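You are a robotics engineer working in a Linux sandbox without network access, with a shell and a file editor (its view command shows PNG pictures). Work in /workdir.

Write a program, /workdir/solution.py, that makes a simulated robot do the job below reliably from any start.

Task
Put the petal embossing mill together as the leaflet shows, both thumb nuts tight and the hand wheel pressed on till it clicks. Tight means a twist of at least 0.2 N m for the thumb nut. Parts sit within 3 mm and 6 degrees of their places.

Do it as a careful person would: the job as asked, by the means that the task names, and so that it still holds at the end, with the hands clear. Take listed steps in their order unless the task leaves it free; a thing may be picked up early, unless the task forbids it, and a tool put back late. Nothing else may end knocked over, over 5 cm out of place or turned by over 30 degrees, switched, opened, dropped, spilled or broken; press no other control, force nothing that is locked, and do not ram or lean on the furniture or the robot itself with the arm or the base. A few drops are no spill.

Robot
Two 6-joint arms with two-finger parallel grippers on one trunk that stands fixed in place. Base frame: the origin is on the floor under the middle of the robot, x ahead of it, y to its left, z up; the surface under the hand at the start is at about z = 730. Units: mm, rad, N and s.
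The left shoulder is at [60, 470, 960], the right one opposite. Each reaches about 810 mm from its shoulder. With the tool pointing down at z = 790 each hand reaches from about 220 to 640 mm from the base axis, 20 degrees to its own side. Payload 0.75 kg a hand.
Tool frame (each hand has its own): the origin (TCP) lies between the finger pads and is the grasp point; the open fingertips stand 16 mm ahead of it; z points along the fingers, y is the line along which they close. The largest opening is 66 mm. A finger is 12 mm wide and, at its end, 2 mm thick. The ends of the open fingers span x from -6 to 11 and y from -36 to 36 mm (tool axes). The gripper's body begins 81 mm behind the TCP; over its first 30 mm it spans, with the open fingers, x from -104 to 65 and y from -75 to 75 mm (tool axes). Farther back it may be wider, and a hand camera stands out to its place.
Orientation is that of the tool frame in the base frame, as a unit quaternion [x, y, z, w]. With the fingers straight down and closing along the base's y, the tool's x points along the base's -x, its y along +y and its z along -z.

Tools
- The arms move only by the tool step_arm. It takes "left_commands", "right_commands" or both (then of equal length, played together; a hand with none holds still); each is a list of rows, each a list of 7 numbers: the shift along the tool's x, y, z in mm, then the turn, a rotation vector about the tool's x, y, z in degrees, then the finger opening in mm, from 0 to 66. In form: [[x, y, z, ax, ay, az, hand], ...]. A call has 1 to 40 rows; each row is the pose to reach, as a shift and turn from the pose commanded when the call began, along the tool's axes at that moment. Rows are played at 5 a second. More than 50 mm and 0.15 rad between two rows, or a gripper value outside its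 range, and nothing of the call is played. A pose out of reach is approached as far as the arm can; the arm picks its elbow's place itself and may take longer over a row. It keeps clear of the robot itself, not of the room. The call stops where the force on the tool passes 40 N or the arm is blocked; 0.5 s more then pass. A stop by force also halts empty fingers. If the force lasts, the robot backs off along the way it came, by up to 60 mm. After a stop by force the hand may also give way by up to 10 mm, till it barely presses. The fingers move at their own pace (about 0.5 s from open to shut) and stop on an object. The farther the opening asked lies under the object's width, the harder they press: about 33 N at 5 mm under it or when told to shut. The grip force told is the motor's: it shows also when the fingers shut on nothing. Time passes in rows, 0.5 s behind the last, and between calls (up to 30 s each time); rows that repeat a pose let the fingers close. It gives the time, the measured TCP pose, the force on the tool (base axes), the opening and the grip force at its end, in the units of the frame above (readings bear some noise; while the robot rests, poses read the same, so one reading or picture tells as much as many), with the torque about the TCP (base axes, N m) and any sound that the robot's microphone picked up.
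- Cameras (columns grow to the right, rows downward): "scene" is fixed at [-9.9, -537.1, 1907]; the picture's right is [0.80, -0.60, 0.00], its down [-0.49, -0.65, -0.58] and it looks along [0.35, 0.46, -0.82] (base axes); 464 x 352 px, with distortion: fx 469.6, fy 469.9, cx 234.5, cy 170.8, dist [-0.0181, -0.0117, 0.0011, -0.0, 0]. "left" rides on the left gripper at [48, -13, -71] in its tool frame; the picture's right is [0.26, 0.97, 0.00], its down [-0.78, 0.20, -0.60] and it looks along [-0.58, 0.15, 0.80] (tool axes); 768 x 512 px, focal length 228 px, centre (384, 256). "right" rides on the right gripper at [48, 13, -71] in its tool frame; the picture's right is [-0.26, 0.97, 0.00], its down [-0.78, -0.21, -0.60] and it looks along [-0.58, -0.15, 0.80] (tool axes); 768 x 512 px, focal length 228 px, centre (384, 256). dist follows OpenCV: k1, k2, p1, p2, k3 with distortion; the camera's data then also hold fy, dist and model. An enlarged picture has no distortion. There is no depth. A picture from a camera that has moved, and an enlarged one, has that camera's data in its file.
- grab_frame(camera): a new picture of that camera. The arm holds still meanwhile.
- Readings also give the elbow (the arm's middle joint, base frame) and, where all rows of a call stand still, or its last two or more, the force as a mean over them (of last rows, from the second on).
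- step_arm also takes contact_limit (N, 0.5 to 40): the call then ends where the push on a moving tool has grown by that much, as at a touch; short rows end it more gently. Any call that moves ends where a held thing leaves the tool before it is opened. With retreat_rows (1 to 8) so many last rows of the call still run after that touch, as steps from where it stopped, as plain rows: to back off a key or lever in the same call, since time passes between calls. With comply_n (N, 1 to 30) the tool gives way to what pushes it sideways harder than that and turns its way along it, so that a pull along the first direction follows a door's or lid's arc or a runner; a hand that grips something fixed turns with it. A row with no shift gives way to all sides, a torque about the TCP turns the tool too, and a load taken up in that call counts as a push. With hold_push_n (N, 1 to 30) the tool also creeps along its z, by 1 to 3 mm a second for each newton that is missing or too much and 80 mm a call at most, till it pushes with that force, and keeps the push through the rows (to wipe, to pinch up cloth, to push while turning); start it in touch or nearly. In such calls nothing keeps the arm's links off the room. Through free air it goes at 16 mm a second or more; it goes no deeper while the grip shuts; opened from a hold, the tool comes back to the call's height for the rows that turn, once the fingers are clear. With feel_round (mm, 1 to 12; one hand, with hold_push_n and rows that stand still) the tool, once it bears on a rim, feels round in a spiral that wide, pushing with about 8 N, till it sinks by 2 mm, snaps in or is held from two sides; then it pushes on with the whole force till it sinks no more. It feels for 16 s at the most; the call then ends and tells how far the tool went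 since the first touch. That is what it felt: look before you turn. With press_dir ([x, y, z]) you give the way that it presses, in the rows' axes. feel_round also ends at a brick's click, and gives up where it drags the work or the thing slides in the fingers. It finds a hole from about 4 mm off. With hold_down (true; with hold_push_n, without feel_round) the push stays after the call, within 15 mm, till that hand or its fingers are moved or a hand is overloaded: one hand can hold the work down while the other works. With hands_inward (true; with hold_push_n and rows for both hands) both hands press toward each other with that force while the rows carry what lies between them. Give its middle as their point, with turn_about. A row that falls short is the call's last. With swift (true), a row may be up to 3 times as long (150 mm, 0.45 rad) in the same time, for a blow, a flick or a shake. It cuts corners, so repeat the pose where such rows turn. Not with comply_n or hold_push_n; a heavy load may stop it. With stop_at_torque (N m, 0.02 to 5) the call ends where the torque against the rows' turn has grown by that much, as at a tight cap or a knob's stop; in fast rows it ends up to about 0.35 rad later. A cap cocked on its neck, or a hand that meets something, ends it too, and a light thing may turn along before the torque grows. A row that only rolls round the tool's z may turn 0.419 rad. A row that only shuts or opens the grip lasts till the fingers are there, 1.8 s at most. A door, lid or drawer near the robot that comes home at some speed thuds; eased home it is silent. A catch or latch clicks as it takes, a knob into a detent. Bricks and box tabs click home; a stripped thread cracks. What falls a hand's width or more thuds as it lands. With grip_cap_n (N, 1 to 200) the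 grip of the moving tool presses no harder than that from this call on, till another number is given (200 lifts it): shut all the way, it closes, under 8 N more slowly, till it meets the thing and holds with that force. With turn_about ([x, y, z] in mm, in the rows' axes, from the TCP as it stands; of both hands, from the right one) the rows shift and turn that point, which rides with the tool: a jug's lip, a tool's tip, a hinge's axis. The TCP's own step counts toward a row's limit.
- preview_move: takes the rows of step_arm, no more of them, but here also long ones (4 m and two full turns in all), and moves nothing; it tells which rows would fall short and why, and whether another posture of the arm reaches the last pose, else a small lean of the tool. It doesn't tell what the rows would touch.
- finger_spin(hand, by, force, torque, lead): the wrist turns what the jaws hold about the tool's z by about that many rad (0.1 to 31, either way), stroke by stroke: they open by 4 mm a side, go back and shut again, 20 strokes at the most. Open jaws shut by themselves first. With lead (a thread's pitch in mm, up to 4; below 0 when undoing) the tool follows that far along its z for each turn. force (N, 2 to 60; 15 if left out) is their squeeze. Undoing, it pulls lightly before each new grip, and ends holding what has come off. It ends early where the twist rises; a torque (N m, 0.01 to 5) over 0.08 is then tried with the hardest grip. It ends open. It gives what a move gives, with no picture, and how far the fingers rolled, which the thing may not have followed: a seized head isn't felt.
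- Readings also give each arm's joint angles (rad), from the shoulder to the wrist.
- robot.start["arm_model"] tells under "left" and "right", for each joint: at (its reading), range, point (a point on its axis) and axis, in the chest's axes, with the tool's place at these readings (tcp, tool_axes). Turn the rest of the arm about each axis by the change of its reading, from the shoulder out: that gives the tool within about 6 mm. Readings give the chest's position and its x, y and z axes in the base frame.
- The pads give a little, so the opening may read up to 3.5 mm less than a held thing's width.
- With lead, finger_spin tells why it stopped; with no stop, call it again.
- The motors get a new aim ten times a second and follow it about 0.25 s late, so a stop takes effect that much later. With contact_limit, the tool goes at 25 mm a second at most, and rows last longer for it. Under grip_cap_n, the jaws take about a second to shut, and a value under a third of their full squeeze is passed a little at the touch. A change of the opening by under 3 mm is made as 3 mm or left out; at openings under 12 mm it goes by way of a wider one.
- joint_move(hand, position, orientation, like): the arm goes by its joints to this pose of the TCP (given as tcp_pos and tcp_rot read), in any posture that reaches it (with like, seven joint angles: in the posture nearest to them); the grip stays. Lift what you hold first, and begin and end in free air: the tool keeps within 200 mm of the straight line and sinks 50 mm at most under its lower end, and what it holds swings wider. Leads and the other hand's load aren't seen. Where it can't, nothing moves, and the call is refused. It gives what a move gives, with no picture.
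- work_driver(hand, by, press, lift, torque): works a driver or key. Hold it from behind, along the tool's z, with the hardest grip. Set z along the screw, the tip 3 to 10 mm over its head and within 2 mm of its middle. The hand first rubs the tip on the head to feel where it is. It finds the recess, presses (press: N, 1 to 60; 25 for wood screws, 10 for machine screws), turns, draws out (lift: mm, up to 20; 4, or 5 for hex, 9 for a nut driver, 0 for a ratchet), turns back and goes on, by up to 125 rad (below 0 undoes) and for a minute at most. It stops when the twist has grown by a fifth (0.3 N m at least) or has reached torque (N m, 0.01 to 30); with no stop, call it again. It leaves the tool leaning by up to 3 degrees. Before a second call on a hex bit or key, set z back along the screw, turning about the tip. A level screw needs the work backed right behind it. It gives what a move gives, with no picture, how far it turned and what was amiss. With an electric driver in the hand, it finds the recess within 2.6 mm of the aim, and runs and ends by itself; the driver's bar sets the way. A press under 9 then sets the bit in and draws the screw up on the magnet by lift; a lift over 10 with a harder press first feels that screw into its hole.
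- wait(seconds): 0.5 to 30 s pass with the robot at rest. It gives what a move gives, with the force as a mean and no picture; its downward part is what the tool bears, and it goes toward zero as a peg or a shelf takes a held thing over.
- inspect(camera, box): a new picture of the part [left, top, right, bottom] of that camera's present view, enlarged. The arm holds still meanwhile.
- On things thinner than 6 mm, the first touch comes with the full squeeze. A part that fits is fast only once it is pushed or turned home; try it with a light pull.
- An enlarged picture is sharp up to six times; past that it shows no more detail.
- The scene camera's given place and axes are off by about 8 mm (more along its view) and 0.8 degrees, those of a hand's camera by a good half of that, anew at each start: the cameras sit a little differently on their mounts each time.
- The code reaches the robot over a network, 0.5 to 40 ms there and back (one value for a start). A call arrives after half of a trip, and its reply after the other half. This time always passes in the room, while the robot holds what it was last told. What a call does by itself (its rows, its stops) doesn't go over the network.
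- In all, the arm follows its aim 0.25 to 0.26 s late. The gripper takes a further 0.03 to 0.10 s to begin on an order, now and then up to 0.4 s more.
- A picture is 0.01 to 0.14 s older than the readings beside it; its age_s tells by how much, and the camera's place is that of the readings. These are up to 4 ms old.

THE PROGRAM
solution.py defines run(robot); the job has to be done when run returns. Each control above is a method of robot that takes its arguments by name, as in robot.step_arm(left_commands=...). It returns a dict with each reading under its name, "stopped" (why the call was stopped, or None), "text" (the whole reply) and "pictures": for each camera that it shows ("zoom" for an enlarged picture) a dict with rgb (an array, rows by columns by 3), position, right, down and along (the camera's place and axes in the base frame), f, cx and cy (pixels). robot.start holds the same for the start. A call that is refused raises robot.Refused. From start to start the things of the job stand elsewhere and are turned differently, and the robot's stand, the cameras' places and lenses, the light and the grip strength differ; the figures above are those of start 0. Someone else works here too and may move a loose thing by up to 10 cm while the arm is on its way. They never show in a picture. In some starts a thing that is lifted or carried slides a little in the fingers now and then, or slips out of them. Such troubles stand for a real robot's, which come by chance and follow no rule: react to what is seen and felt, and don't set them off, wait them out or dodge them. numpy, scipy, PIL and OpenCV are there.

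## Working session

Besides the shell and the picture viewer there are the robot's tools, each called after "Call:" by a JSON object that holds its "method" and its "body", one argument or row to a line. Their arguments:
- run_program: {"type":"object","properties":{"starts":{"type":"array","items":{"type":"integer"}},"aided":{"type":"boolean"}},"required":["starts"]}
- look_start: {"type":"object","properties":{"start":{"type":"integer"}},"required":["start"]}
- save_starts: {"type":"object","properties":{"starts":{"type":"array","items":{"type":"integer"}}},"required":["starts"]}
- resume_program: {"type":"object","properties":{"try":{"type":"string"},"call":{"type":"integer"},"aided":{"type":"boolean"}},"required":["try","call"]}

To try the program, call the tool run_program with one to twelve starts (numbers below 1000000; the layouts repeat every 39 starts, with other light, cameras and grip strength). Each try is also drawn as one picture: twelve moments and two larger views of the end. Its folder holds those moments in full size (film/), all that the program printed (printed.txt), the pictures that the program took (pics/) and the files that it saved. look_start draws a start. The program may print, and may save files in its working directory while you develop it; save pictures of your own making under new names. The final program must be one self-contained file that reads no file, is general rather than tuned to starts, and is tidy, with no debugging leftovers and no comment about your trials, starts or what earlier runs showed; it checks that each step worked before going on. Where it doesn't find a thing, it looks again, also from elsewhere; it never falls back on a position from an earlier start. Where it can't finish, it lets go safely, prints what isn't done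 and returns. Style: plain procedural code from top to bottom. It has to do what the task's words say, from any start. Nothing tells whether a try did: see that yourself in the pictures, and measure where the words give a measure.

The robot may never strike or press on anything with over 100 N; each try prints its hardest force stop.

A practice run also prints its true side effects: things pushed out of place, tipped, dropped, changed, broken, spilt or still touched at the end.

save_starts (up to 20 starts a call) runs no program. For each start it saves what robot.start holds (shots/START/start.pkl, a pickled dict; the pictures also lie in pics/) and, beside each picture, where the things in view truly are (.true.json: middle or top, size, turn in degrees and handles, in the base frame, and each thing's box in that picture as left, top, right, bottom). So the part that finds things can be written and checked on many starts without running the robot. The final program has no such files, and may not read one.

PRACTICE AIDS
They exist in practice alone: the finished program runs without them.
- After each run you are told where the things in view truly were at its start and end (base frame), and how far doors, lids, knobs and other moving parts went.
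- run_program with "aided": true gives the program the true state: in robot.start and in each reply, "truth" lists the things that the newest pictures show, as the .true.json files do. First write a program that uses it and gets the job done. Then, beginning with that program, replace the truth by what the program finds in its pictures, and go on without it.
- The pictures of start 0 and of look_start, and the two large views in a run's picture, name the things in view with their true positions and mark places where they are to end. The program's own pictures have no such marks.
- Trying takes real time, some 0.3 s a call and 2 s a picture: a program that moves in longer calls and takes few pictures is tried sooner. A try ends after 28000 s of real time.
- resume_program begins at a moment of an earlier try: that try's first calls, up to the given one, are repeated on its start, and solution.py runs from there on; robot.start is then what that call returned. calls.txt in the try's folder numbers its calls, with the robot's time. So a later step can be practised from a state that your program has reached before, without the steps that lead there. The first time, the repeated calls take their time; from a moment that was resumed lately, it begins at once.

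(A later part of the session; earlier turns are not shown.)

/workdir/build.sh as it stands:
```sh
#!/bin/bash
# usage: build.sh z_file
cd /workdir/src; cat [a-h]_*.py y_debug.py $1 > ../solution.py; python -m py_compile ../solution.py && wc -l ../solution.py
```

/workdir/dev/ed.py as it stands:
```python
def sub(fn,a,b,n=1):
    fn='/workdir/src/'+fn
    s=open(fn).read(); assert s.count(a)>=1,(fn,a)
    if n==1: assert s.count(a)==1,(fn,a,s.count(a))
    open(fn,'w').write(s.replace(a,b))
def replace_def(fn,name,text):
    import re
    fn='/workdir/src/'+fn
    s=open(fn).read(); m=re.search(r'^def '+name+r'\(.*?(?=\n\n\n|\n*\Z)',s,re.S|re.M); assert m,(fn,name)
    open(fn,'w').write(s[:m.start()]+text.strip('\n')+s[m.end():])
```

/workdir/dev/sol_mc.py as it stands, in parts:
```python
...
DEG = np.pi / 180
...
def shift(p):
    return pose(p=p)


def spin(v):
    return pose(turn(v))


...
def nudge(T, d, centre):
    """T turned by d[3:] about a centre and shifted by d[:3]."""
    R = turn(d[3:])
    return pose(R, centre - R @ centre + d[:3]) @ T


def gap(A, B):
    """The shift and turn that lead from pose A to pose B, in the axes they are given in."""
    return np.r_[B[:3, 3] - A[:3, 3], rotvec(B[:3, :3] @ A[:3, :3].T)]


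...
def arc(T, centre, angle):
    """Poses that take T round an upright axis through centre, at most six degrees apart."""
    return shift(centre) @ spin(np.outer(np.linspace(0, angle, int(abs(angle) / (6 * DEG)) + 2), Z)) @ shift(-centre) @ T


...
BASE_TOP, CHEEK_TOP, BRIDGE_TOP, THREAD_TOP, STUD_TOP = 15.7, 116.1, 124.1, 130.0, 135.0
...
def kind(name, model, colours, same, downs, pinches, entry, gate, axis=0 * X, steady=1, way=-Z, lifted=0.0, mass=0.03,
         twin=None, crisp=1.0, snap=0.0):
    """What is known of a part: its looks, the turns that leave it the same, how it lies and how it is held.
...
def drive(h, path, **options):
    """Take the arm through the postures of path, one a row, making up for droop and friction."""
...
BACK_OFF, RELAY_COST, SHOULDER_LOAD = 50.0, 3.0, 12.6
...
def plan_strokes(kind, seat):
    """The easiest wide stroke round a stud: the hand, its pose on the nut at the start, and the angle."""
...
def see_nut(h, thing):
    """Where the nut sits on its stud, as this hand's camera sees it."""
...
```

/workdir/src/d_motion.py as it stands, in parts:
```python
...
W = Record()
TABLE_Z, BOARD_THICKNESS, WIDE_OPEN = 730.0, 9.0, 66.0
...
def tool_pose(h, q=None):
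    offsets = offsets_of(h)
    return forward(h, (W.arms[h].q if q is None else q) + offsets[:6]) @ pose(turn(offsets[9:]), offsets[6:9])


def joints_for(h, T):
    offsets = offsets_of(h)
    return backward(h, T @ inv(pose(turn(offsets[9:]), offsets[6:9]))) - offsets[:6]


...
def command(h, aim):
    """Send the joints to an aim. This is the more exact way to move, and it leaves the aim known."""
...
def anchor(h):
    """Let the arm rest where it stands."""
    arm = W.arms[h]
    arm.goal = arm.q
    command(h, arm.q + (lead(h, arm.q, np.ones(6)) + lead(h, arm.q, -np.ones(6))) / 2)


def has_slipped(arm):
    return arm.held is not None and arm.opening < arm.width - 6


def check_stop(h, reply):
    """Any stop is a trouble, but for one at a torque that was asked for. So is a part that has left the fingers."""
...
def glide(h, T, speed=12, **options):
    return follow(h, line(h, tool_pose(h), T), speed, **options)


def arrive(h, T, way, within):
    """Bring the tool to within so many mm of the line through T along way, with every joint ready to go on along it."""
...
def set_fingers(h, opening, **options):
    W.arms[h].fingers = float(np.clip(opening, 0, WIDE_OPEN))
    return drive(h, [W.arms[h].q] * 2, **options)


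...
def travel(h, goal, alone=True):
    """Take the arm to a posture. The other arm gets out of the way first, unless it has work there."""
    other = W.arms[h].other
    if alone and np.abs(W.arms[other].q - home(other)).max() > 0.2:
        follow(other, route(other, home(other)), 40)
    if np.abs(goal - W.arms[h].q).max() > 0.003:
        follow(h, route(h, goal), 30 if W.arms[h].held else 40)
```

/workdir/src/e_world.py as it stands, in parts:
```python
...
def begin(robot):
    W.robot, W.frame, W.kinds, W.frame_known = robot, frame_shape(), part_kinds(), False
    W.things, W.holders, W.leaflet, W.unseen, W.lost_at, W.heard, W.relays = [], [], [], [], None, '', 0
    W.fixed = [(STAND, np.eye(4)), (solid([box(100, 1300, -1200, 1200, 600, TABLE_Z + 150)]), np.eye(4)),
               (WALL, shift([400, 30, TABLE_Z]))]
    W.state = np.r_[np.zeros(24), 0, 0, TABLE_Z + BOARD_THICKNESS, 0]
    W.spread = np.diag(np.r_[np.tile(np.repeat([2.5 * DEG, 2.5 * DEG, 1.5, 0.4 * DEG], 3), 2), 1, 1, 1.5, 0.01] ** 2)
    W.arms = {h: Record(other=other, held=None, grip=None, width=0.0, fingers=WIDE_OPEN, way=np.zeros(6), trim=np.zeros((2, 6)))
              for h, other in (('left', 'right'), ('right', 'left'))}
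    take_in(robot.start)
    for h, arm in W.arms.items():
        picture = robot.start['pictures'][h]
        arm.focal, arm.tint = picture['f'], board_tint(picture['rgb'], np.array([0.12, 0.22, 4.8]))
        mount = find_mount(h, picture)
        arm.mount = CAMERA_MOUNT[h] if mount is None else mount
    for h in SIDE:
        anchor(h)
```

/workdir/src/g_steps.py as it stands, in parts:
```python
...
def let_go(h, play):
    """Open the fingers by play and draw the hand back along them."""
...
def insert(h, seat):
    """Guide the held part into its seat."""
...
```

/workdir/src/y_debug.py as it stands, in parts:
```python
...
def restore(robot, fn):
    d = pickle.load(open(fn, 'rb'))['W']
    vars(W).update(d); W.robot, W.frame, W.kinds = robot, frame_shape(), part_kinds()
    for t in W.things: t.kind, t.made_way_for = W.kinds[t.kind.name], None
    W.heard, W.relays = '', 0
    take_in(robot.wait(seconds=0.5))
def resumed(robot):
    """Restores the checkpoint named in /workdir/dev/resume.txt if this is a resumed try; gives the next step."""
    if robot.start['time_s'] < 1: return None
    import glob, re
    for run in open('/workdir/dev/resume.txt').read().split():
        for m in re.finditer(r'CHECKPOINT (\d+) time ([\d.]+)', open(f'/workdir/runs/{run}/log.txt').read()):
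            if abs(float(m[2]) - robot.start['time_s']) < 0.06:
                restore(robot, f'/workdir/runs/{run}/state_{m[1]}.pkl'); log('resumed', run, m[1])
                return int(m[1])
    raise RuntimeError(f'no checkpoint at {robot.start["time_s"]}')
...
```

```bash
cd /workdir; python3 - <<'EOF'
import sys; sys.path.insert(0,'/workdir/dev')
from ed import sub, replace_def
replace_def('d_motion.py','has_slipped','''
def has_slipped(arm):
    """A thin pinch reads the same with and without its part, so there only a stop tells."""
    return arm.held is not None and (arm.opening < arm.width - 6 or (arm.width < 6 and arm.dropped is arm.held))
''')
sub('d_motion.py',"        anchor(h)\n        if 'torque grew'","        anchor(h)\n        if 'left the tool' in reply['stopped']:\n            arm.dropped = arm.held\n        if 'torque grew'")
sub('e_world.py',"""    W.arms = {h: Record(other=other, held=None, grip=None, width=0.0, fingers=WIDE_OPEN, way=np.zeros(6), trim=np.zeros((2, 6)))
              for h, other in (('left', 'right'), ('right', 'left'))}""",
"""    W.arms = {h: Record(other=other, held=None, dropped=None, grip=None, width=0.0, fingers=WIDE_OPEN, way=np.zeros(6),
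                        trim=np.zeros((2, 6))) for h, other in (('left', 'right'), ('right', 'left'))}""")
sub('y_debug.py',"    W.heard, W.relays = '', 0\n","    W.heard, W.relays = '', 0\n    for a in W.arms.values(): a.dropped = None\n")
EOF
grep -n -B1 -A16 "^def check_stop" src/d_motion.py; python3 dev/cp.py 036_start163 036_start170; cat dev/resume.txt; grep -n -E "stroke|closed" runs/036_start163/log.txt | tail -12 | cut -c1-200
cat > src/z_exp13.py <<'EOF'


def yaws(h):
    r = W.robot.grab_frame(camera=h)
    return [(t['centre'], t.get('yaw')) for t in r.get('truth', []) if t['name'] in ('thumb nut', 'mill frame')]


def run(robot):
    resumed(robot)
    for thing in [t for t in W.things if t.kind.name == 'thumb nut']:
        seat = shift((THREAD_TOP - BRIDGE_TOP) * Z) @ thing.seat
        thing.seat, keep_seat = None, thing.seat
        h, hold, angle = plan_strokes(thing.kind, seat)
        arm = W.arms[h]
        hold = spin(angle / 2 * Z) @ hold
        arm.width, arm.fingers = thing.kind.widths[0], thing.kind.widths[0] + 13
        travel(h, joints_for(h, shift(thing.T[:3, 3]) @ hold @ shift(-BACK_OFF * Z)))
        glide(h, shift(see_nut(h, thing)) @ hold @ shift(-12 * Z), 8)
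        centre = see_nut(h, thing)
        arrive(h, shift(centre) @ hold, hold[:3, 2], 1.0)
        print('before', h, yaws(h))
        set_fingers(h, 0)
        start, aim0 = tool_pose(h), arm.aim.copy()
        for a in (0, -0.5, -1, -1.5, -2, -2.5, -3, -4, -5, -6, -8, -4, 0, 0.5, 1, 1.5, 2, 2.5, 3, 4, 5, 6, 8, 12):
            aim = aim0 + joints_for(h, nudge(start, np.r_[0, 0, 0, 0, 0, a * DEG], centre)) - joints_for(h, start)
            r = command(h, aim)
            tw = np.dot(r[h + '_wrist_torque'], tool_pose(h)[:3, 2]) / tool_pose(h)[2, 2]
            print(f'asked {a:5.1f} hand turned {gap(start, tool_pose(h))[5] / DEG:5.1f} twist {tw:5.2f}', yaws(h))
        let_go(h, 13)
        thing.seat = keep_seat
EOF
./build.sh z_exp13.py
```

```text
148-
149:def check_stop(h, reply):
150-    """Any stop is a trouble, but for one at a torque that was asked for. So is a part that has left the fingers."""
151-    arm = W.arms[h]
152-    if reply['stopped']:
153-        log('stopped', reply['stopped'], arm.force, arm.torque, arm.q) #D
154-        anchor(h)
155-        if 'left the tool' in reply['stopped']:
156-            arm.dropped = arm.held
157-        if 'torque grew' not in reply['stopped']:
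158-            raise Trouble(f'the {h} arm was stopped: {reply["stopped"]}')
159-    if has_slipped(arm):
160-        raise Trouble(f'the {arm.held.kind.name} has slipped')
161-
162-
163-def step(h, q, way, learn=0.0):
164-    """A short move to the posture q, each joint going the given way. The allowance learns this share of the miss."""
165-    arm = W.arms[h]
036_start163 checkpoint 0 call ['52']
036_start163 checkpoint 1 call ['88']
036_start163 checkpoint 2 call ['128']
036_start163 checkpoint 3 call ['181']
036_start163 checkpoint 4 call ['216']
036_start163 checkpoint 5 call ['250']
036_start163 checkpoint 6 call ['295']
036_start163 checkpoint 7 call ['338']
036_start163 checkpoint 8 call ['479']
036_start163 checkpoint 9 call ['638']
036_start163 checkpoint 10 call ['693']
036_start163 checkpoint 11 call ['729']
036_start170 checkpoint 0 call ['67']
036_start170 checkpoint 1 call ['132']
036_start170 checkpoint 2 call ['172']
036_start170 checkpoint 3 call ['214']
036_start170 checkpoint 4 call ['250']
036_start170 checkpoint 5 call ['311']
036_start170 checkpoint 6 call ['403']
036_start170 checkpoint 7 call ['452']
036_start170 checkpoint 8 call ['641']
036_start170 checkpoint 9 call ['829']
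036_start170 checkpoint 10 call ['872']
036_start170 checkpoint 11 call ['910']
036_start170 036_start163 034_start37 034_start36 034_start35 029_start3 031_start28 031_start23 029_start10 029_start11 029_start4 029_start19 029_start18 029_start16 029_start0 026_start18 026_start1 026_start12 026_start9 026_start4 026_start0 022_start7 020_start7 018_start7 016_start7 015_start7 014_start7 013_start7 013_start12 013_start0737:[ 971.2  1901]   closed 25.90 [-17.1 -14.7   0.2] [ 0.35 -0.44 -0.24]
738:[ 976.2  1915]   stroke -104.34 miss [ 1.07 -1.98 -1.27] [-0.28  0.21 -0.66] F [-10.9, -16.5, 0.0] M [0.41, 0.01, 0.13] twist -0.04 25.90 None
741:[ 983.3  1927]   closed 24.50 [-16.5 -13.7   0.6] [ 0.29 -0.39 -0.22]
742:[ 989.5  1946]   stroke -104.62 miss [ 1.18 -1.73 -1.03] [-0.26 -0.14 -0.38] F [-12.6, -18.9, 0.8] M [0.48, 0.03, 0.15] twist -0.05 24.10 None
745:[ 996.5  1958]   closed 25.60 [-18.3 -15.2   0.6] [ 0.36 -0.41 -0.18]
746:[1002.2  1976]   stroke -104.23 miss [-1.19 -1.61 -0.96] [-0.34  0.31 -0.77] F [-11.5, -16.7, 0.8] M [0.32, -0.07, 0.12] twist -0.01 24.10 None
749:[1009.4  1989]   closed 25.60 [-17.7 -15.4   0.1] [ 0.4  -0.43 -0.22]
750:[1014.8  2006]   stroke -103.69 miss [-0.25 -2.   -0.87] [-0.19  0.14 -1.31] F [-10.7, -18.0, 0.6] M [0.5, -0.06, 0.45] twist 0.24 24.10 None
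753:[1021.4  2016]   closed 25.60 [-10.5  -9.    1.1] [ 0.05 -0.37 -0.15]
755:[1024.3  2024]   stroke -19.81 miss [ 0.87 -1.62 -1.63] [  0.13   0.52 -85.19] F [-12.3, -10.5, -6.5] M [0.36, -0.53, -0.42] twist -0.22 24.10 stopped in row 5 (right hand): the torque grew by the
758:[1028.2  2032]   closed 25.90 [-17.5 -13.3  -0.1] [ 0.17 -0.6  -0.21]
760:[1031.1  2040]   stroke -26.48 miss [ 1.23 -1.02 -1.45] [ -0.14   0.11 -78.52] F [-12.6, -10.6, -3.3] M [0.17, -0.41, -0.52] twist -0.37 24.10 stopped in row 6 (right hand): the torque grew by the
2258 ../solution.py
```

Call:
{"method": "resume_program", "body": {
  "try": "036_start163",
  "call": 638,
  "aided": true
}}

```text
start 163: the program ran to its end; ended at 1108 s after 122 calls; force stops 0; side effects: none; picture: runs/037_start163/film.png
truly, at the start (base frame, mm): rubber roller middle [340.0, 310.0, 763.0], turned 124.0 degrees; brass vein roller middle [340.0, -260.0, 763.0], turned -173.0 degrees; bearing block middle [441.0, 380.0, 755.0], turned -82.0 degrees; pressure block middle [392.0, 235.0, 747.0], turned -61.0 degrees; bearing block middle [444.0, -100.0, 755.0], turned 45.0 degrees; pressure block middle [564.0, -294.0, 747.0], turned -130.0 degrees; bridge plate middle [520.0, 300.0, 753.0], turned -90.0 degrees; feed table middle [336.0, 34.0, 761.0], turned -9.0 degrees; thumb nut middle [280.0, 379.0, 746.0], turned 40.0 degrees; thumb nut middle [578.0, -197.0, 746.0], turned 38.0 degrees; hand wheel middle [500.0, -306.0, 773.0], turned 90.0 degrees; mill frame middle [446.0, 30.0, 806.0], turned -90.0 degrees; purple craft board middle [430.0, 30.0, 751.0], turned -90.0 degrees; embossing mill leaflet middle [742.0, -21.0, 863.0], turned -86.0 degrees
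truly, at the end (base frame, mm): rubber roller middle [461.0, 19.0, 797.0], turned -1.0 degrees; brass vein roller middle [462.0, 29.0, 833.0], turned -1.0 degrees; bearing block middle [463.0, 91.0, 822.0], turned -91.0 degrees; pressure block middle [463.0, 90.0, 846.0], turned 89.0 degrees; bearing block middle [460.0, -33.0, 822.0], turned -91.0 degrees; bridge plate middle [461.0, 28.0, 859.0], turned -92.0 degrees; feed table middle [337.0, 34.0, 761.0], turned -9.0 degrees; thumb nut middle [482.0, 90.0, 870.0], turned -169.0 degrees; thumb nut middle [441.0, -33.0, 870.0], turned 28.0 degrees; hand wheel middle [501.0, -307.0, 773.0], turned 90.0 degrees; mill frame middle [447.0, 29.0, 806.0], turned -91.0 degrees; purple craft board middle [430.0, 30.0, 751.0], turned -90.0 degrees; embossing mill leaflet middle [742.0, -21.0, 863.0], turned -86.0 degrees; teal painting shirt middle [522.0, -729.0, 762.0], its own corners (two of the hem, then the upper outer ends) [[601.0, -725.0, 731.0], [529.0, -733.0, 731.0], [473.0, -631.0, 731.0], [577.0, -806.0, 731.0]], the middle of its top edge [438.0, -707.0, 735.0], 20% lying open
), ([447.0, 29.0, 806.0], -91.0)]
asked  -3.0 hand turned  -2.7 twist -0.09 [([482.0, 90.0, 870.0], -172.0), ([441.0, -33.0, 870.0], 28.0), ([447.0, 29.0, 806.0], -91.0)]
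asked  -4.0 hand turned  -3.7 twist  0.02 [([482.0, 90.0, 870.0], -172.0), ([441.0, -33.0, 870.0], 28.0), ([447.0, 29.0, 806.0], -91.0)]
asked  -5.0 hand turned  -4.8 twist  0.00 [([482.0, 90.0, 870.0], -172.0), ([441.0, -33.0, 870.0], 28.0), ([447.0, 29.0, 806.0], -91.0)]
asked  -6.0 hand turned  -5.7 twist -0.07 [([482.0, 90.0, 870.0], -172.0), ([441.0, -33.0, 870.0], 28.0), ([447.0, 29.0, 806.0], -91.0)]
asked  -8.0 hand turned  -7.9 twist -0.08 [([482.0, 90.0, 870.0], -172.0), ([441.0, -33.0, 870.0], 28.0), ([447.0, 29.0, 806.0], -91.0)]
asked  -4.0 hand turned  -5.5 twist -0.37 [([482.0, 90.0, 870.0], -172.0), ([441.0, -33.0, 870.0], 28.0), ([447.0, 29.0, 806.0], -91.0)]
asked   0.0 hand turned  -1.7 twist -0.38 [([482.0, 90.0, 870.0], -172.0), ([441.0, -33.0, 870.0], 28.0), ([447.0, 29.0, 806.0], -91.0)]
asked   0.5 hand turned  -0.6 twist -0.27 [([482.0, 90.0, 870.0], -171.0), ([441.0, -33.0, 870.0], 28.0), ([447.0, 29.0, 806.0], -91.0)]
asked   1.0 hand turned  -0.4 twist -0.42 [([482.0, 90.0, 870.0], -171.0), ([441.0, -33.0, 870.0], 28.0), ([447.0, 29.0, 806.0], -91.0)]
asked   1.5 hand turned  -0.2 twist -0.30 [([482.0, 90.0, 870.0], -171.0), ([441.0, -33.0, 870.0], 28.0), ([447.0, 29.0, 806.0], -91.0)]
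asked   2.0 hand turned   0.7 twist -0.30 [([482.0, 90.0, 870.0], -171.0), ([441.0, -33.0, 870.0], 28.0), ([447.0, 29.0, 806.0], -91.0)]
asked   2.5 hand turned   1.0 twist -0.39 [([482.0, 90.0, 870.0], -171.0), ([441.0, -33.0, 870.0], 28.0), ([447.0, 29.0, 806.0], -91.0)]
asked   3.0 hand turned   1.3 twist -0.38 [([482.0, 90.0, 870.0], -170.0), ([441.0, -33.0, 870.0], 28.0), ([447.0, 29.0, 806.0], -91.0)]
asked   4.0 hand turned   2.7 twist -0.32 [([482.0, 90.0, 870.0], -170.0), ([441.0, -33.0, 870.0], 28.0), ([447.0, 29.0, 806.0], -91.0)]
asked   5.0 hand turned   3.5 twist -0.40 [([482.0, 90.0, 870.0], -170.0), ([441.0, -33.0, 870.0], 28.0), ([447.0, 29.0, 806.0], -91.0)]
asked   6.0 hand turned   4.3 twist -0.38 [([482.0, 90.0, 870.0], -170.0), ([441.0, -33.0, 870.0], 28.0), ([447.0, 29.0, 806.0], -91.0)]
asked   8.0 hand turned   6.4 twist -0.38 [([482.0, 90.0, 870.0], -169.0), ([441.0, -33.0, 870.0], 28.0), ([447.0, 29.0, 806.0], -91.0)]
asked  12.0 hand turned  10.8 twist -0.23 [([482.0, 90.0, 870.0], -169.0), ([441.0, -33.0, 870.0], 28.0), ([447.0, 29.0, 806.0], -91.0)]
```

```bash
cd /workdir; cut -c1-140 runs/037_start163/printed.txt; grep -n -E "stroke|closed" runs/036_start163/log.txt | sed -n '38,48p' | cut -c1-200; sed -n 20,45p src/h_finish.py
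```

```text
before right [([482.0, 90.0, 870.0], -172.0), ([441.0, -33.0, 870.0], 10.0), ([447.0, 29.0, 806.0], -91.0)]
asked   0.0 hand turned   0.0 twist -0.03 [([482.0, 90.0, 870.0], -172.0), ([441.0, -33.0, 870.0], 10.0), ([447.0, 29.0, 806.0], -91.0)]
asked  -0.5 hand turned  -0.3 twist  0.08 [([482.0, 90.0, 870.0], -172.0), ([441.0, -33.0, 870.0], 10.0), ([447.0, 29.0, 806.0], -91.0)]
asked  -1.0 hand turned  -0.2 twist  0.22 [([482.0, 90.0, 870.0], -172.0), ([441.0, -33.0, 870.0], 10.0), ([447.0, 29.0, 806.0], -91.0)]
asked  -1.5 hand turned  -0.7 twist  0.13 [([482.0, 90.0, 870.0], -172.0), ([441.0, -33.0, 870.0], 10.0), ([447.0, 29.0, 806.0], -91.0)]
asked  -2.0 hand turned  -1.5 twist  0.11 [([482.0, 90.0, 870.0], -172.0), ([441.0, -33.0, 870.0], 10.0), ([447.0, 29.0, 806.0], -91.0)]
asked  -2.5 hand turned  -1.6 twist  0.23 [([482.0, 90.0, 870.0], -172.0), ([441.0, -33.0, 870.0], 10.0), ([447.0, 29.0, 806.0], -91.0)]
asked  -3.0 hand turned  -2.6 twist  0.06 [([482.0, 90.0, 870.0], -172.0), ([441.0, -33.0, 870.0], 10.0), ([447.0, 29.0, 806.0], -91.0)]
asked  -4.0 hand turned  -3.1 twist  0.12 [([482.0, 90.0, 870.0], -172.0), ([441.0, -33.0, 870.0], 10.0), ([447.0, 29.0, 806.0], -91.0)]
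asked  -5.0 hand turned  -4.4 twist  0.12 [([482.0, 90.0, 870.0], -172.0), ([441.0, -33.0, 870.0], 10.0), ([447.0, 29.0, 806.0], -91.0)]
asked  -6.0 hand turned  -5.6 twist  0.16 [([482.0, 90.0, 870.0], -172.0), ([441.0, -33.0, 870.0], 10.0), ([447.0, 29.0, 806.0], -91.0)]
asked  -8.0 hand turned  -7.6 twist  0.05 [([482.0, 90.0, 870.0], -172.0), ([441.0, -33.0, 870.0], 10.0), ([447.0, 29.0, 806.0], -91.0)]
asked  -4.0 hand turned  -5.3 twist -0.27 [([482.0, 90.0, 870.0], -172.0), ([441.0, -33.0, 870.0], 12.0), ([447.0, 29.0, 806.0], -91.0)]
asked   0.0 hand turned  -1.5 twist -0.25 [([482.0, 90.0, 870.0], -172.0), ([441.0, -33.0, 870.0], 16.0), ([447.0, 29.0, 806.0], -91.0)]
asked   0.5 hand turned  -0.8 twist -0.32 [([482.0, 90.0, 870.0], -172.0), ([441.0, -33.0, 870.0], 16.0), ([447.0, 29.0, 806.0], -91.0)]
asked   1.0 hand turned  -0.5 twist -0.27 [([482.0, 90.0, 870.0], -172.0), ([441.0, -33.0, 870.0], 17.0), ([447.0, 29.0, 806.0], -91.0)]
asked   1.5 hand turned   0.3 twist -0.32 [([482.0, 90.0, 870.0], -172.0), ([441.0, -33.0, 870.0], 17.0), ([447.0, 29.0, 806.0], -91.0)]
asked   2.0 hand turned   1.1 twist -0.11 [([482.0, 90.0, 870.0], -172.0), ([441.0, -33.0, 870.0], 18.0), ([447.0, 29.0, 806.0], -91.0)]
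asked   2.5 hand turned   1.4 twist -0.20 [([482.0, 90.0, 870.0], -172.0), ([441.0, -33.0, 870.0], 19.0), ([447.0, 29.0, 806.0], -91.0)]
asked   3.0 hand turned   1.6 twist -0.26 [([482.0, 90.0, 870.0], -172.0), ([441.0, -33.0, 870.0], 19.0), ([447.0, 29.0, 806.0], -91.0)]
asked   4.0 hand turned   3.0 twist -0.22 [([482.0, 90.0, 870.0], -172.0), ([441.0, -33.0, 870.0], 20.0), ([447.0, 29.0, 806.0], -91.0)]
asked   5.0 hand turned   3.8 twist -0.25 [([482.0, 90.0, 870.0], -172.0), ([441.0, -33.0, 870.0], 21.0), ([447.0, 29.0, 806.0], -91.0)]
asked   6.0 hand turned   5.2 twist -0.13 [([482.0, 90.0, 870.0], -172.0), ([441.0, -33.0, 870.0], 22.0), ([447.0, 29.0, 806.0], -91.0)]
asked   8.0 hand turned   6.9 twist -0.21 [([482.0, 90.0, 870.0], -172.0), ([441.0, -33.0, 870.0], 24.0), ([447.0, 29.0, 806.0], -91.0)]
asked  12.0 hand turned  10.8 twist -0.17 [([482.0, 90.0, 870.0], -172.0), ([441.0, -33.0, 870.0], 28.0), ([447.0, 29.0, 806.0], -91.0)]
before left [([482.0, 90.0, 870.0], -172.0), ([441.0, -33.0, 870.0], 28.0), ([447.0, 29.0, 806.0], -91.0)]
asked   0.0 hand turned  -0.0 twist -0.01 [([482.0, 90.0, 870.0], -172.0), ([441.0, -33.0, 870.0], 28.0), ([447.0, 29.0, 806.0], -91.0)]
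asked  -0.5 hand turned  -0.0 twist  0.08 [([482.0, 90.0, 870.0], -172.0), ([441.0, -33.0, 870.0], 28.0), ([447.0, 29.0, 806.0], -91.0)]
asked  -1.0 hand turned  -0.9 twist -0.07 [([482.0, 90.0, 870.0], -172.0), ([441.0, -33.0, 870.0], 28.0), ([447.0, 29.0, 806.0], -91.0)]
asked  -1.5 hand turned  -1.0 twist  0.07 [([482.0, 90.0, 870.0], -172.0), ([441.0, -33.0, 870.0], 28.0), ([447.0, 29.0, 806.0], -91.0)]
asked  -2.0 hand turned  -1.5 twist  0.02 [([482.0, 90.0, 870.0], -172.0), ([441.0, -33.0, 870.0], 28.0), ([447.0, 29.0, 806.0], -91.0)]
asked  -2.5 hand turned  -2.4 twist -0.08 [([482.0, 90.0, 870.0], -172.0), ([441.0, -33.0, 870.0], 28.0), ([447.0, 29.0, 806.0], -91.0)]
asked  -3.0 hand turned  -2.7 twist -0.09 [([482.0, 90.0, 870.0], -172.0), ([441.0, -33.0, 870.0], 28.0), ([447.0, 29.0, 806.0], -91.0)]
asked  -4.0 hand turned  -3.7 twist  0.02 [([482.0, 90.0, 870.0], -172.0), ([441.0, -33.0, 870.0], 28.0), ([447.0, 29.0, 806.0], -91.0)]
asked  -5.0 hand turned  -4.8 twist  0.00 [([482.0, 90.0, 870.0], -172.0), ([441.0, -33.0, 870.0], 28.0), ([447.0, 29.0, 806.0], -91.0)]
asked  -6.0 hand turned  -5.7 twist -0.07 [([482.0, 90.0, 870.0], -172.0), ([441.0, -33.0, 870.0], 28.0), ([447.0, 29.0, 806.0], -91.0)]
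asked  -8.0 hand turned  -7.9 twist -0.08 [([482.0, 90.0, 870.0], -172.0), ([441.0, -33.0, 870.0], 28.0), ([447.0, 29.0, 806.0], -91.0)]
asked  -4.0 hand turned  -5.5 twist -0.37 [([482.0, 90.0, 870.0], -172.0), ([441.0, -33.0, 870.0], 28.0), ([447.0, 29.0, 806.0], -91.0)]
asked   0.0 hand turned  -1.7 twist -0.38 [([482.0, 90.0, 870.0], -172.0), ([441.0, -33.0, 870.0], 28.0), ([447.0, 29.0, 806.0], -91.0)]
asked   0.5 hand turned  -0.6 twist -0.27 [([482.0, 90.0, 870.0], -171.0), ([441.0, -33.0, 870.0], 28.0), ([447.0, 29.0, 806.0], -91.0)]
asked   1.0 hand turned  -0.4 twist -0.42 [([482.0, 90.0, 870.0], -171.0), ([441.0, -33.0, 870.0], 28.0), ([447.0, 29.0, 806.0], -91.0)]
asked   1.5 hand turned  -0.2 twist -0.30 [([482.0, 90.0, 870.0], -171.0), ([441.0, -33.0, 870.0], 28.0), ([447.0, 29.0, 806.0], -91.0)]
asked   2.0 hand turned   0.7 twist -0.30 [([482.0, 90.0, 870.0], -171.0), ([441.0, -33.0, 870.0], 28.0), ([447.0, 29.0, 806.0], -91.0)]
asked   2.5 hand turned   1.0 twist -0.39 [([482.0, 90.0, 870.0], -171.0), ([441.0, -33.0, 870.0], 28.0), ([447.0, 29.0, 806.0], -91.0)]
asked   3.0 hand turned   1.3 twist -0.38 [([482.0, 90.0, 870.0], -170.0), ([441.0, -33.0, 870.0], 28.0), ([447.0, 29.0, 806.0], -91.0)]
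asked   4.0 hand turned   2.7 twist -0.32 [([482.0, 90.0, 870.0], -170.0), ([441.0, -33.0, 870.0], 28.0), ([447.0, 29.0, 806.0], -91.0)]
asked   5.0 hand turned   3.5 twist -0.40 [([482.0, 90.0, 870.0], -170.0), ([441.0, -33.0, 870.0], 28.0), ([447.0, 29.0, 806.0], -91.0)]
asked   6.0 hand turned   4.3 twist -0.38 [([482.0, 90.0, 870.0], -170.0), ([441.0, -33.0, 870.0], 28.0), ([447.0, 29.0, 806.0], -91.0)]
asked   8.0 hand turned   6.4 twist -0.38 [([482.0, 90.0, 870.0], -169.0), ([441.0, -33.0, 870.0], 28.0), ([447.0, 29.0, 806.0], -91.0)]
asked  12.0 hand turned  10.8 twist -0.23 [([482.0, 90.0, 870.0], -169.0), ([441.0, -33.0, 870.0], 28.0), ([447.0, 29.0, 806.0], -91.0)]
599:[ 690.1  1316]   closed 25.60 [-1.2  1.   5.3] [0.25 0.36 0.08]
600:[ 696.2  1334]   stroke -118.19 miss [-4.31 -9.05 -1.79] [-0.71 -0.3  -1.81] F [-25.6, 23.3, 1.9] M [0.06, -0.41, 0.48] twist 0.38 23.80 None
603:[ 703.7  1345]   closed 25.60 [-15.1  17.9   0.1] [-0.45 -0.27 -0.12]
605:[ 707.2  1355]   stroke -31.56 miss [ 0.87 -1.56 -1.54] [ -0.23  -0.52 -88.44] F [-15.0, 15.2, -3.3] M [-0.26, -0.08, -0.27] twist -0.21 24.10 stopped in row 8 (left hand): the torque grew by the 
664:[ 744.0  1422] strokes right 1.99 angle -105.00 tool z [-0.09  0.37 -0.92] x [ 0.22 -0.9  -0.38] q [ 0.74  0.73  1.07  0.37  1.16 -1.17] [ 0.85  0.6   1.32  0.02  0.83 -0.04] [ 0.97  0.71  1.12 -0
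669:[ 754.5  1440]   closed 24.10 [-3.8 -5.   3.2] [ 0.04 -0.11 -0.07]
670:[ 760.2  1459]   stroke -104.44 miss [ 1.12 -1.11 -1.06] [-0.18 -0.16 -0.56] F [-12.9, -18.5, -1.0] M [0.41, -0.24, 0.12] twist -0.05 24.10 None
673:[ 767.7  1475]   closed 25.60 [-16.6 -14.2   0.6] [ 0.35 -0.32 -0.18]
674:[ 773.4  1494]   stroke -104.56 miss [ 0.52 -1.99 -1.04] [-0.2   0.01 -0.44] F [-13.9, -19.0, 0.8] M [0.41, -0.12, 0.17] twist -0.00 25.60 None
677:[ 780.5  1504]   closed 25.90 [-18.1 -16.4  -0.3] [ 0.34 -0.44 -0.19]
678:[ 786.2  1518]   stroke -104.39 miss [ 1.77 -2.26 -0.87] [-0.19  0.07 -0.61] F [-11.8, -17.3, 0.5] M [0.42, -0.01, 0.17] twist -0.00 25.60 None


def stroke(h, centre, angle):
    """Grip the nut and turn it, bearing down a little. Gives how far it went and whether it resisted."""
    arm = W.arms[h]
    set_fingers(h, 0)
    log('  closed', arm.opening, arm.force, arm.torque) #D
    if abs(arm.opening - arm.width + 1.5) > 3:
        raise Trouble('the fingers missed the thumb nut')
    start = tool_pose(h)
    poses = arc(start, centre, angle)
    poses[:, 2, 3] -= np.minimum(0.5 * np.arange(len(poses)), 1.5)
    reply = drive(h, joints_for(h, poses[1:]), stop_at_torque=TWIST)
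    done = rotvec(inv(poses[len(poses) // 2]) @ tool_pose(h)) @ start[2, :3] + angle * (len(poses) // 2) / (len(poses) - 1)
    twist = np.dot(reply[h + '_wrist_torque'], tool_pose(h)[:3, 2]) / tool_pose(h)[2, 2]
    log('  stroke', done / DEG, 'miss', gap(tool_pose(h), poses[-1])[:3], gap(tool_pose(h), poses[-1])[3:] / DEG, 'F', reply[h + '_ft_force'], 'M', reply[h + '_wrist_torque'], 'twist', twist, arm.opening, reply['stopped']) #D
    return done, twist > SLIP_TWIST or bool(reply['stopped'])


def tighten(thing, seat):
    """Screw a nut down stroke by stroke, until it sits on the bridge and resists twice running."""
    h, hold, angle = plan_strokes(thing.kind, seat)
    arm, turned, resisted = W.arms[h], 0.0, 0
    arm.width, arm.fingers = thing.kind.widths[0], thing.kind.widths[0] + 13
    travel(h, joints_for(h, shift(thing.T[:3, 3]) @ hold @ shift(-BACK_OFF * Z)))
    glide(h, shift(see_nut(h, thing)) @ hold @ shift(-12 * Z), 8)
```

```bash
cd /workdir; cat > src/z_exp13.py <<'EOF'


def yaws(h, c):
    r = W.robot.grab_frame(camera=h)
    return [(t['centre'][2], t.get('yaw')) for t in r.get('truth', []) if t['name'] == 'mill frame' or t['name'] == 'thumb nut' and np.linalg.norm(t['centre'][:2] - c[:2]) < 20]


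def turn_by(h, thing, hold, a0, a1, per_row, torque):
    arm = W.arms[h]
    centre = see_nut(h, thing)
    T = shift(centre) @ spin(a0 * DEG * Z) @ hold
    drive(h, joints_for(h, arc(tool_pose(h), centre, gap(tool_pose(h), T)[5])))
    arrive(h, T, T[:3, 2], 1.0)
    before = yaws(h, centre)
    r0 = set_fingers(h, 0)
    start = tool_pose(h)
    poses = np.array([nudge(start, np.r_[0, 0, 0, 0, 0, a * DEG], centre) for a in np.linspace(0, a1 - a0, int(abs(a1 - a0) / per_row) + 1)[1:]])
    r = drive(h, joints_for(h, poses), **({'stop_at_torque': torque} if torque else {}))
    tw = [np.dot(x[h + '_wrist_torque'], tool_pose(h)[:3, 2]) / tool_pose(h)[2, 2] for x in (r0, r)]
    done = gap(start, tool_pose(h))[5] / DEG
    set_fingers(h, arm.width + 13)
    print(f'{a1 - a0:4.0f} at {per_row} limit {torque}: hand {done:6.1f} twist {tw[0]:5.2f} {tw[1]:5.2f} grip {r[h + "_finger_force"]}', before, yaws(h, centre), (r['stopped'] or '')[:100])


def run(robot):
    resumed(robot)
    for thing in [t for t in W.things if t.kind.name == 'thumb nut']:
        seat = shift((THREAD_TOP - BRIDGE_TOP) * Z) @ thing.seat
        thing.seat, keep_seat = None, thing.seat
        h, hold, angle = plan_strokes(thing.kind, seat)
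        arm = W.arms[h]
        arm.width, arm.fingers = thing.kind.widths[0], thing.kind.widths[0] + 13
        travel(h, joints_for(h, shift(thing.T[:3, 3]) @ hold @ shift(-BACK_OFF * Z)))
        glide(h, shift(see_nut(h, thing)) @ hold @ shift(-12 * Z), 8)
        arrive(h, shift(see_nut(h, thing)) @ hold, hold[:3, 2], 1.0)
        print(h, angle / DEG)
        turn_by(h, thing, hold, -100, 0, 6, None)
        turn_by(h, thing, hold, -100, 0, 6, None)
        for limit in (0.05, 0.05, 0.1, 0.1, 0.15, 0.15, 0.2, 0.2, 0.25, 0.3, 0.33, 0.4, 0.5):
            turn_by(h, thing, hold, 0, -75, 2, limit)
        for limit in (0.33, 0.5, 0.8, None):
            turn_by(h, thing, hold, 0, -100, 6, limit)
        let_go(h, 13)
        thing.seat = keep_seat
EOF
./build.sh z_exp13.py
```

```text
2272 ../solution.py
```

Call:
{"method": "resume_program", "body": {
  "try": "036_start163",
  "call": 638,
  "aided": true
}}

```text
start 163: the program ran to its end; ended at 1554 s after 382 calls; force stops 0; side effects: none; picture: runs/038_start163/film.png
truly, at the start (base frame, mm): rubber roller middle [340.0, 310.0, 763.0], turned 124.0 degrees; brass vein roller middle [340.0, -260.0, 763.0], turned -173.0 degrees; bearing block middle [441.0, 380.0, 755.0], turned -82.0 degrees; pressure block middle [392.0, 235.0, 747.0], turned -61.0 degrees; bearing block middle [444.0, -100.0, 755.0], turned 45.0 degrees; pressure block middle [564.0, -294.0, 747.0], turned -130.0 degrees; bridge plate middle [520.0, 300.0, 753.0], turned -90.0 degrees; feed table middle [336.0, 34.0, 761.0], turned -9.0 degrees; thumb nut middle [280.0, 379.0, 746.0], turned 40.0 degrees; thumb nut middle [578.0, -197.0, 746.0], turned 38.0 degrees; hand wheel middle [500.0, -306.0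, 773.0], turned 90.0 degrees; mill frame middle [446.0, 30.0, 806.0], turned -90.0 degrees; purple craft board middle [430.0, 30.0, 751.0], turned -90.0 degrees; embossing mill leaflet middle [742.0, -21.0, 863.0], turned -86.0 degrees
truly, at the end (base frame, mm): rubber roller middle [461.0, 20.0, 797.0], turned -1.0 degrees; brass vein roller middle [461.0, 30.0, 833.0], turned -1.0 degrees; bearing block middle [462.0, 92.0, 822.0], turned -91.0 degrees; pressure block middle [462.0, 92.0, 846.0], turned 89.0 degrees; bearing block middle [460.0, -32.0, 822.0], turned -91.0 degrees; bridge plate middle [461.0, 29.0, 859.0], turned -91.0 degrees; feed table middle [336.0, 34.0, 761.0], turned -9.0 degrees; thumb nut middle [481.0, 91.0, 870.0], turned 176.0 degrees; hand wheel middle [500.0, -307.0, 773.0], turned 90.0 degrees; mill frame middle [447.0, 30.0, 806.0], turned -91.0 degrees; purple craft board middle [430.0, 30.0, 751.0], turned -90.0 degrees; embossing mill leaflet middle [742.0, -21.0, 863.0], turned -86.0 degrees; teal painting shirt middle [522.0, -729.0, 762.0], its own corners (two of the hem, then the upper outer ends) [[601.0, -725.0, 731.0], [529.0, -733.0, 731.0], [473.0, -631.0, 731.0], [577.0, -806.0, 731.0]], the middle of its top edge [438.0, -707.0, 735.0], 20% lying open
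71.0, -16.0), (806.0, -92.0)] stopped in row 4 (left hand): the torque grew by the amount asked; the commanded pose is now the mea
 -75 at 2 limit 0.05: hand   -4.6 twist -0.08 -0.02 grip 33.1 [(871.0, -16.0), (806.0, -92.0)] [(871.0, -16.0), (806.0, -92.0)] stopped in row 3 (left hand): the torque grew by the amount asked; the commanded pose is now the mea
 -75 at 2 limit 0.1: hand  -75.1 twist  0.18 -0.12 grip 32.6 [(871.0, -16.0), (806.0, -92.0)] [(871.0, -85.0), (806.0, -92.0)] 
 -75 at 2 limit 0.1: hand  -73.7 twist  0.25  0.31 grip 33.0 [(871.0, -85.0), (806.0, -92.0)] [(870.0, -159.0), (806.0, -92.0)] 
 -75 at 2 limit 0.15: hand  -73.2 twist  0.27  0.43 grip 33.3 [(870.0, -159.0), (806.0, -92.0)] [(870.0, -170.0), (806.0, -92.0)] 
 -75 at 2 limit 0.15: hand  -73.4 twist  0.33  0.34 grip 33.0 [(870.0, -170.0), (806.0, -92.0)] [(870.0, -172.0), (806.0, -92.0)] 
 -75 at 2 limit 0.2: hand  -73.9 twist  0.26  0.22 grip 32.8 [(870.0, -172.0), (806.0, -92.0)] [(870.0, -173.0), (806.0, -91.0)] 
 -75 at 2 limit 0.2: hand  -74.4 twist  0.27  0.02 grip 33.0 [(870.0, -173.0), (806.0, -91.0)] [(870.0, -174.0), (806.0, -91.0)] 
 -75 at 2 limit 0.25: hand  -74.6 twist  0.26 -0.04 grip 32.7 [(870.0, -174.0), (806.0, -91.0)] [(870.0, -176.0), (806.0, -91.0)] 
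 -75 at 2 limit 0.3: hand  -36.5 twist  0.07 -0.03 grip 32.6 [(870.0, -176.0), (806.0, -91.0)] [(870.0, -180.0), (806.0, -91.0)] stopped in row 20 (left hand): the torque grew by the amount asked; the commanded pose is now the me
 -75 at 2 limit 0.33: hand  -75.0 twist  0.25 -0.10 grip 33.1 [(870.0, -180.0), (806.0, -91.0)] [(870.0, 179.0), (806.0, -91.0)] 
 -75 at 2 limit 0.4: hand  -75.0 twist  0.31 -0.05 grip 32.9 [(870.0, 179.0), (806.0, -91.0)] [(870.0, 178.0), (806.0, -91.0)] 
 -75 at 2 limit 0.5: hand  -74.4 twist  0.31  0.02 grip 33.2 [(870.0, 178.0), (806.0, -91.0)] [(870.0, 177.0), (806.0, -91.0)] 
-100 at 6 limit 0.33: hand  -41.7 twist  0.14 -0.00 grip 32.9 [(870.0, 177.0), (806.0, -91.0)] [(870.0, 177.0), (806.0, -91.0)] stopped in row 9 (left hand): the torque grew by the amount asked; the commanded pose is now the mea
-100 at 6 limit 0.5: hand  -98.1 twist  0.42  0.36 grip 33.1 [(870.0, 177.0), (806.0, -91.0)] [(870.0, 177.0), (806.0, -91.0)] 
-100 at 6 limit 0.8: hand  -98.2 twist  0.32  0.35 grip 33.0 [(870.0, 177.0), (806.0, -91.0)] [(870.0, 176.0), (806.0, -91.0)] 
-100 at 6 limit None: hand  -98.2 twist -0.15  0.35 grip 32.8 [(870.0, 176.0), (806.0, -91.0)] [(870.0, 176.0), (806.0, -91.0)]
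```

```bash
cd /workdir; sed -e 's/, (806.0, -9[0-9].0)//g' runs/038_start163/printed.txt | cut -c1-135
```

```text
right -105.0
 100 at 6 limit None: hand   99.1 twist  0.29 -0.05 grip 32.7 [(870.0, 10.0)] [(871.0, 81.0)] 
 100 at 6 limit None: hand   99.6 twist  0.30  0.05 grip 32.7 [(871.0, 81.0)] [(871.0, 173.0)] 
 -75 at 2 limit 0.05: hand  -75.0 twist  0.14 -0.02 grip 33.1 [(871.0, 173.0)] [(871.0, 96.0)] 
 -75 at 2 limit 0.05: hand   -7.3 twist  0.01 -0.06 grip 32.5 [(871.0, 96.0)] [(871.0, 87.0)] stopped in row 4 (right hand): the torque
 -75 at 2 limit 0.1: hand  -73.6 twist  0.15  0.38 grip 33.5 [(871.0, 87.0)] [(870.0, 10.0)] 
 -75 at 2 limit 0.1: hand   -1.7 twist -0.06 -0.16 grip 32.8 [(870.0, 10.0)] [(870.0, 10.0)] stopped in row 3 (right hand): the torque 
 -75 at 2 limit 0.15: hand   -1.4 twist  0.00 -0.20 grip 33.0 [(870.0, 10.0)] [(870.0, 10.0)] stopped in row 3 (right hand): the torque
 -75 at 2 limit 0.15: hand   -1.4 twist -0.08 -0.19 grip 33.4 [(870.0, 10.0)] [(870.0, 10.0)] stopped in row 3 (right hand): the torque
 -75 at 2 limit 0.2: hand   -2.2 twist -0.04 -0.16 grip 33.2 [(870.0, 10.0)] [(870.0, 10.0)] stopped in row 3 (right hand): the torque 
 -75 at 2 limit 0.2: hand  -28.4 twist  0.02 -0.10 grip 32.8 [(870.0, 10.0)] [(870.0, 9.0)] stopped in row 16 (right hand): the torque 
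 -75 at 2 limit 0.25: hand   -1.9 twist -0.02 -0.16 grip 33.0 [(870.0, 9.0)] [(870.0, 9.0)] stopped in row 3 (right hand): the torque g
 -75 at 2 limit 0.3: hand  -28.2 twist -0.06 -0.04 grip 33.5 [(870.0, 9.0)] [(870.0, 9.0)] stopped in row 15 (right hand): the torque g
 -75 at 2 limit 0.33: hand  -28.5 twist -0.08 -0.05 grip 32.3 [(870.0, 9.0)] [(870.0, 8.0)] stopped in row 15 (right hand): the torque 
 -75 at 2 limit 0.4: hand  -30.0 twist  0.04 -0.01 grip 32.9 [(870.0, 8.0)] [(870.0, 7.0)] stopped in row 17 (right hand): the torque g
 -75 at 2 limit 0.5: hand  -31.8 twist -0.13 -0.06 grip 32.9 [(870.0, 7.0)] [(870.0, 6.0)] stopped in row 17 (right hand): the torque g
-100 at 6 limit 0.33: hand  -98.2 twist  0.26  0.34 grip 32.8 [(870.0, 6.0)] [(870.0, 1.0)] 
-100 at 6 limit 0.5: hand  -39.1 twist -0.12  0.08 grip 32.8 [(870.0, 1.0)] [(870.0, 1.0)] stopped in row 9 (right hand): the torque gr
-100 at 6 limit 0.8: hand  -98.0 twist  0.14  0.39 grip 32.8 [(870.0, 1.0)] [(870.0, 0.0)] 
-100 at 6 limit None: hand  -98.0 twist -0.07  0.34 grip 33.3 [(870.0, 0.0)] [(870.0, -1.0)] 
left -119.99999999999999
 100 at 6 limit None: hand   99.2 twist  0.19  0.03 grip 32.4 [(870.0, -173.0)] [(871.0, -101.0)] 
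 100 at 6 limit None: hand  100.3 twist  0.13  0.08 grip 33.0 [(871.0, -101.0)] [(871.0, -7.0)] 
 -75 at 2 limit 0.05: hand   -7.1 twist  0.09 -0.03 grip 32.4 [(871.0, -7.0)] [(871.0, -16.0)] stopped in row 4 (left hand): the torque
 -75 at 2 limit 0.05: hand   -4.6 twist -0.08 -0.02 grip 33.1 [(871.0, -16.0)] [(871.0, -16.0)] stopped in row 3 (left hand): the torqu
 -75 at 2 limit 0.1: hand  -75.1 twist  0.18 -0.12 grip 32.6 [(871.0, -16.0)] [(871.0, -85.0)] 
 -75 at 2 limit 0.1: hand  -73.7 twist  0.25  0.31 grip 33.0 [(871.0, -85.0)] [(870.0, -159.0)] 
 -75 at 2 limit 0.15: hand  -73.2 twist  0.27  0.43 grip 33.3 [(870.0, -159.0)] [(870.0, -170.0)] 
 -75 at 2 limit 0.15: hand  -73.4 twist  0.33  0.34 grip 33.0 [(870.0, -170.0)] [(870.0, -172.0)] 
 -75 at 2 limit 0.2: hand  -73.9 twist  0.26  0.22 grip 32.8 [(870.0, -172.0)] [(870.0, -173.0)] 
 -75 at 2 limit 0.2: hand  -74.4 twist  0.27  0.02 grip 33.0 [(870.0, -173.0)] [(870.0, -174.0)] 
 -75 at 2 limit 0.25: hand  -74.6 twist  0.26 -0.04 grip 32.7 [(870.0, -174.0)] [(870.0, -176.0)] 
 -75 at 2 limit 0.3: hand  -36.5 twist  0.07 -0.03 grip 32.6 [(870.0, -176.0)] [(870.0, -180.0)] stopped in row 20 (left hand): the tor
 -75 at 2 limit 0.33: hand  -75.0 twist  0.25 -0.10 grip 33.1 [(870.0, -180.0)] [(870.0, 179.0)] 
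 -75 at 2 limit 0.4: hand  -75.0 twist  0.31 -0.05 grip 32.9 [(870.0, 179.0)] [(870.0, 178.0)] 
 -75 at 2 limit 0.5: hand  -74.4 twist  0.31  0.02 grip 33.2 [(870.0, 178.0)] [(870.0, 177.0)] 
-100 at 6 limit 0.33: hand  -41.7 twist  0.14 -0.00 grip 32.9 [(870.0, 177.0)] [(870.0, 177.0)] stopped in row 9 (left hand): the torqu
-100 at 6 limit 0.5: hand  -98.1 twist  0.42  0.36 grip 33.1 [(870.0, 177.0)] [(870.0, 177.0)] 
-100 at 6 limit 0.8: hand  -98.2 twist  0.32  0.35 grip 33.0 [(870.0, 177.0)] [(870.0, 176.0)] 
-100 at 6 limit None: hand  -98.2 twist -0.15  0.35 grip 32.8 [(870.0, 176.0)] [(870.0, 176.0)] 
```

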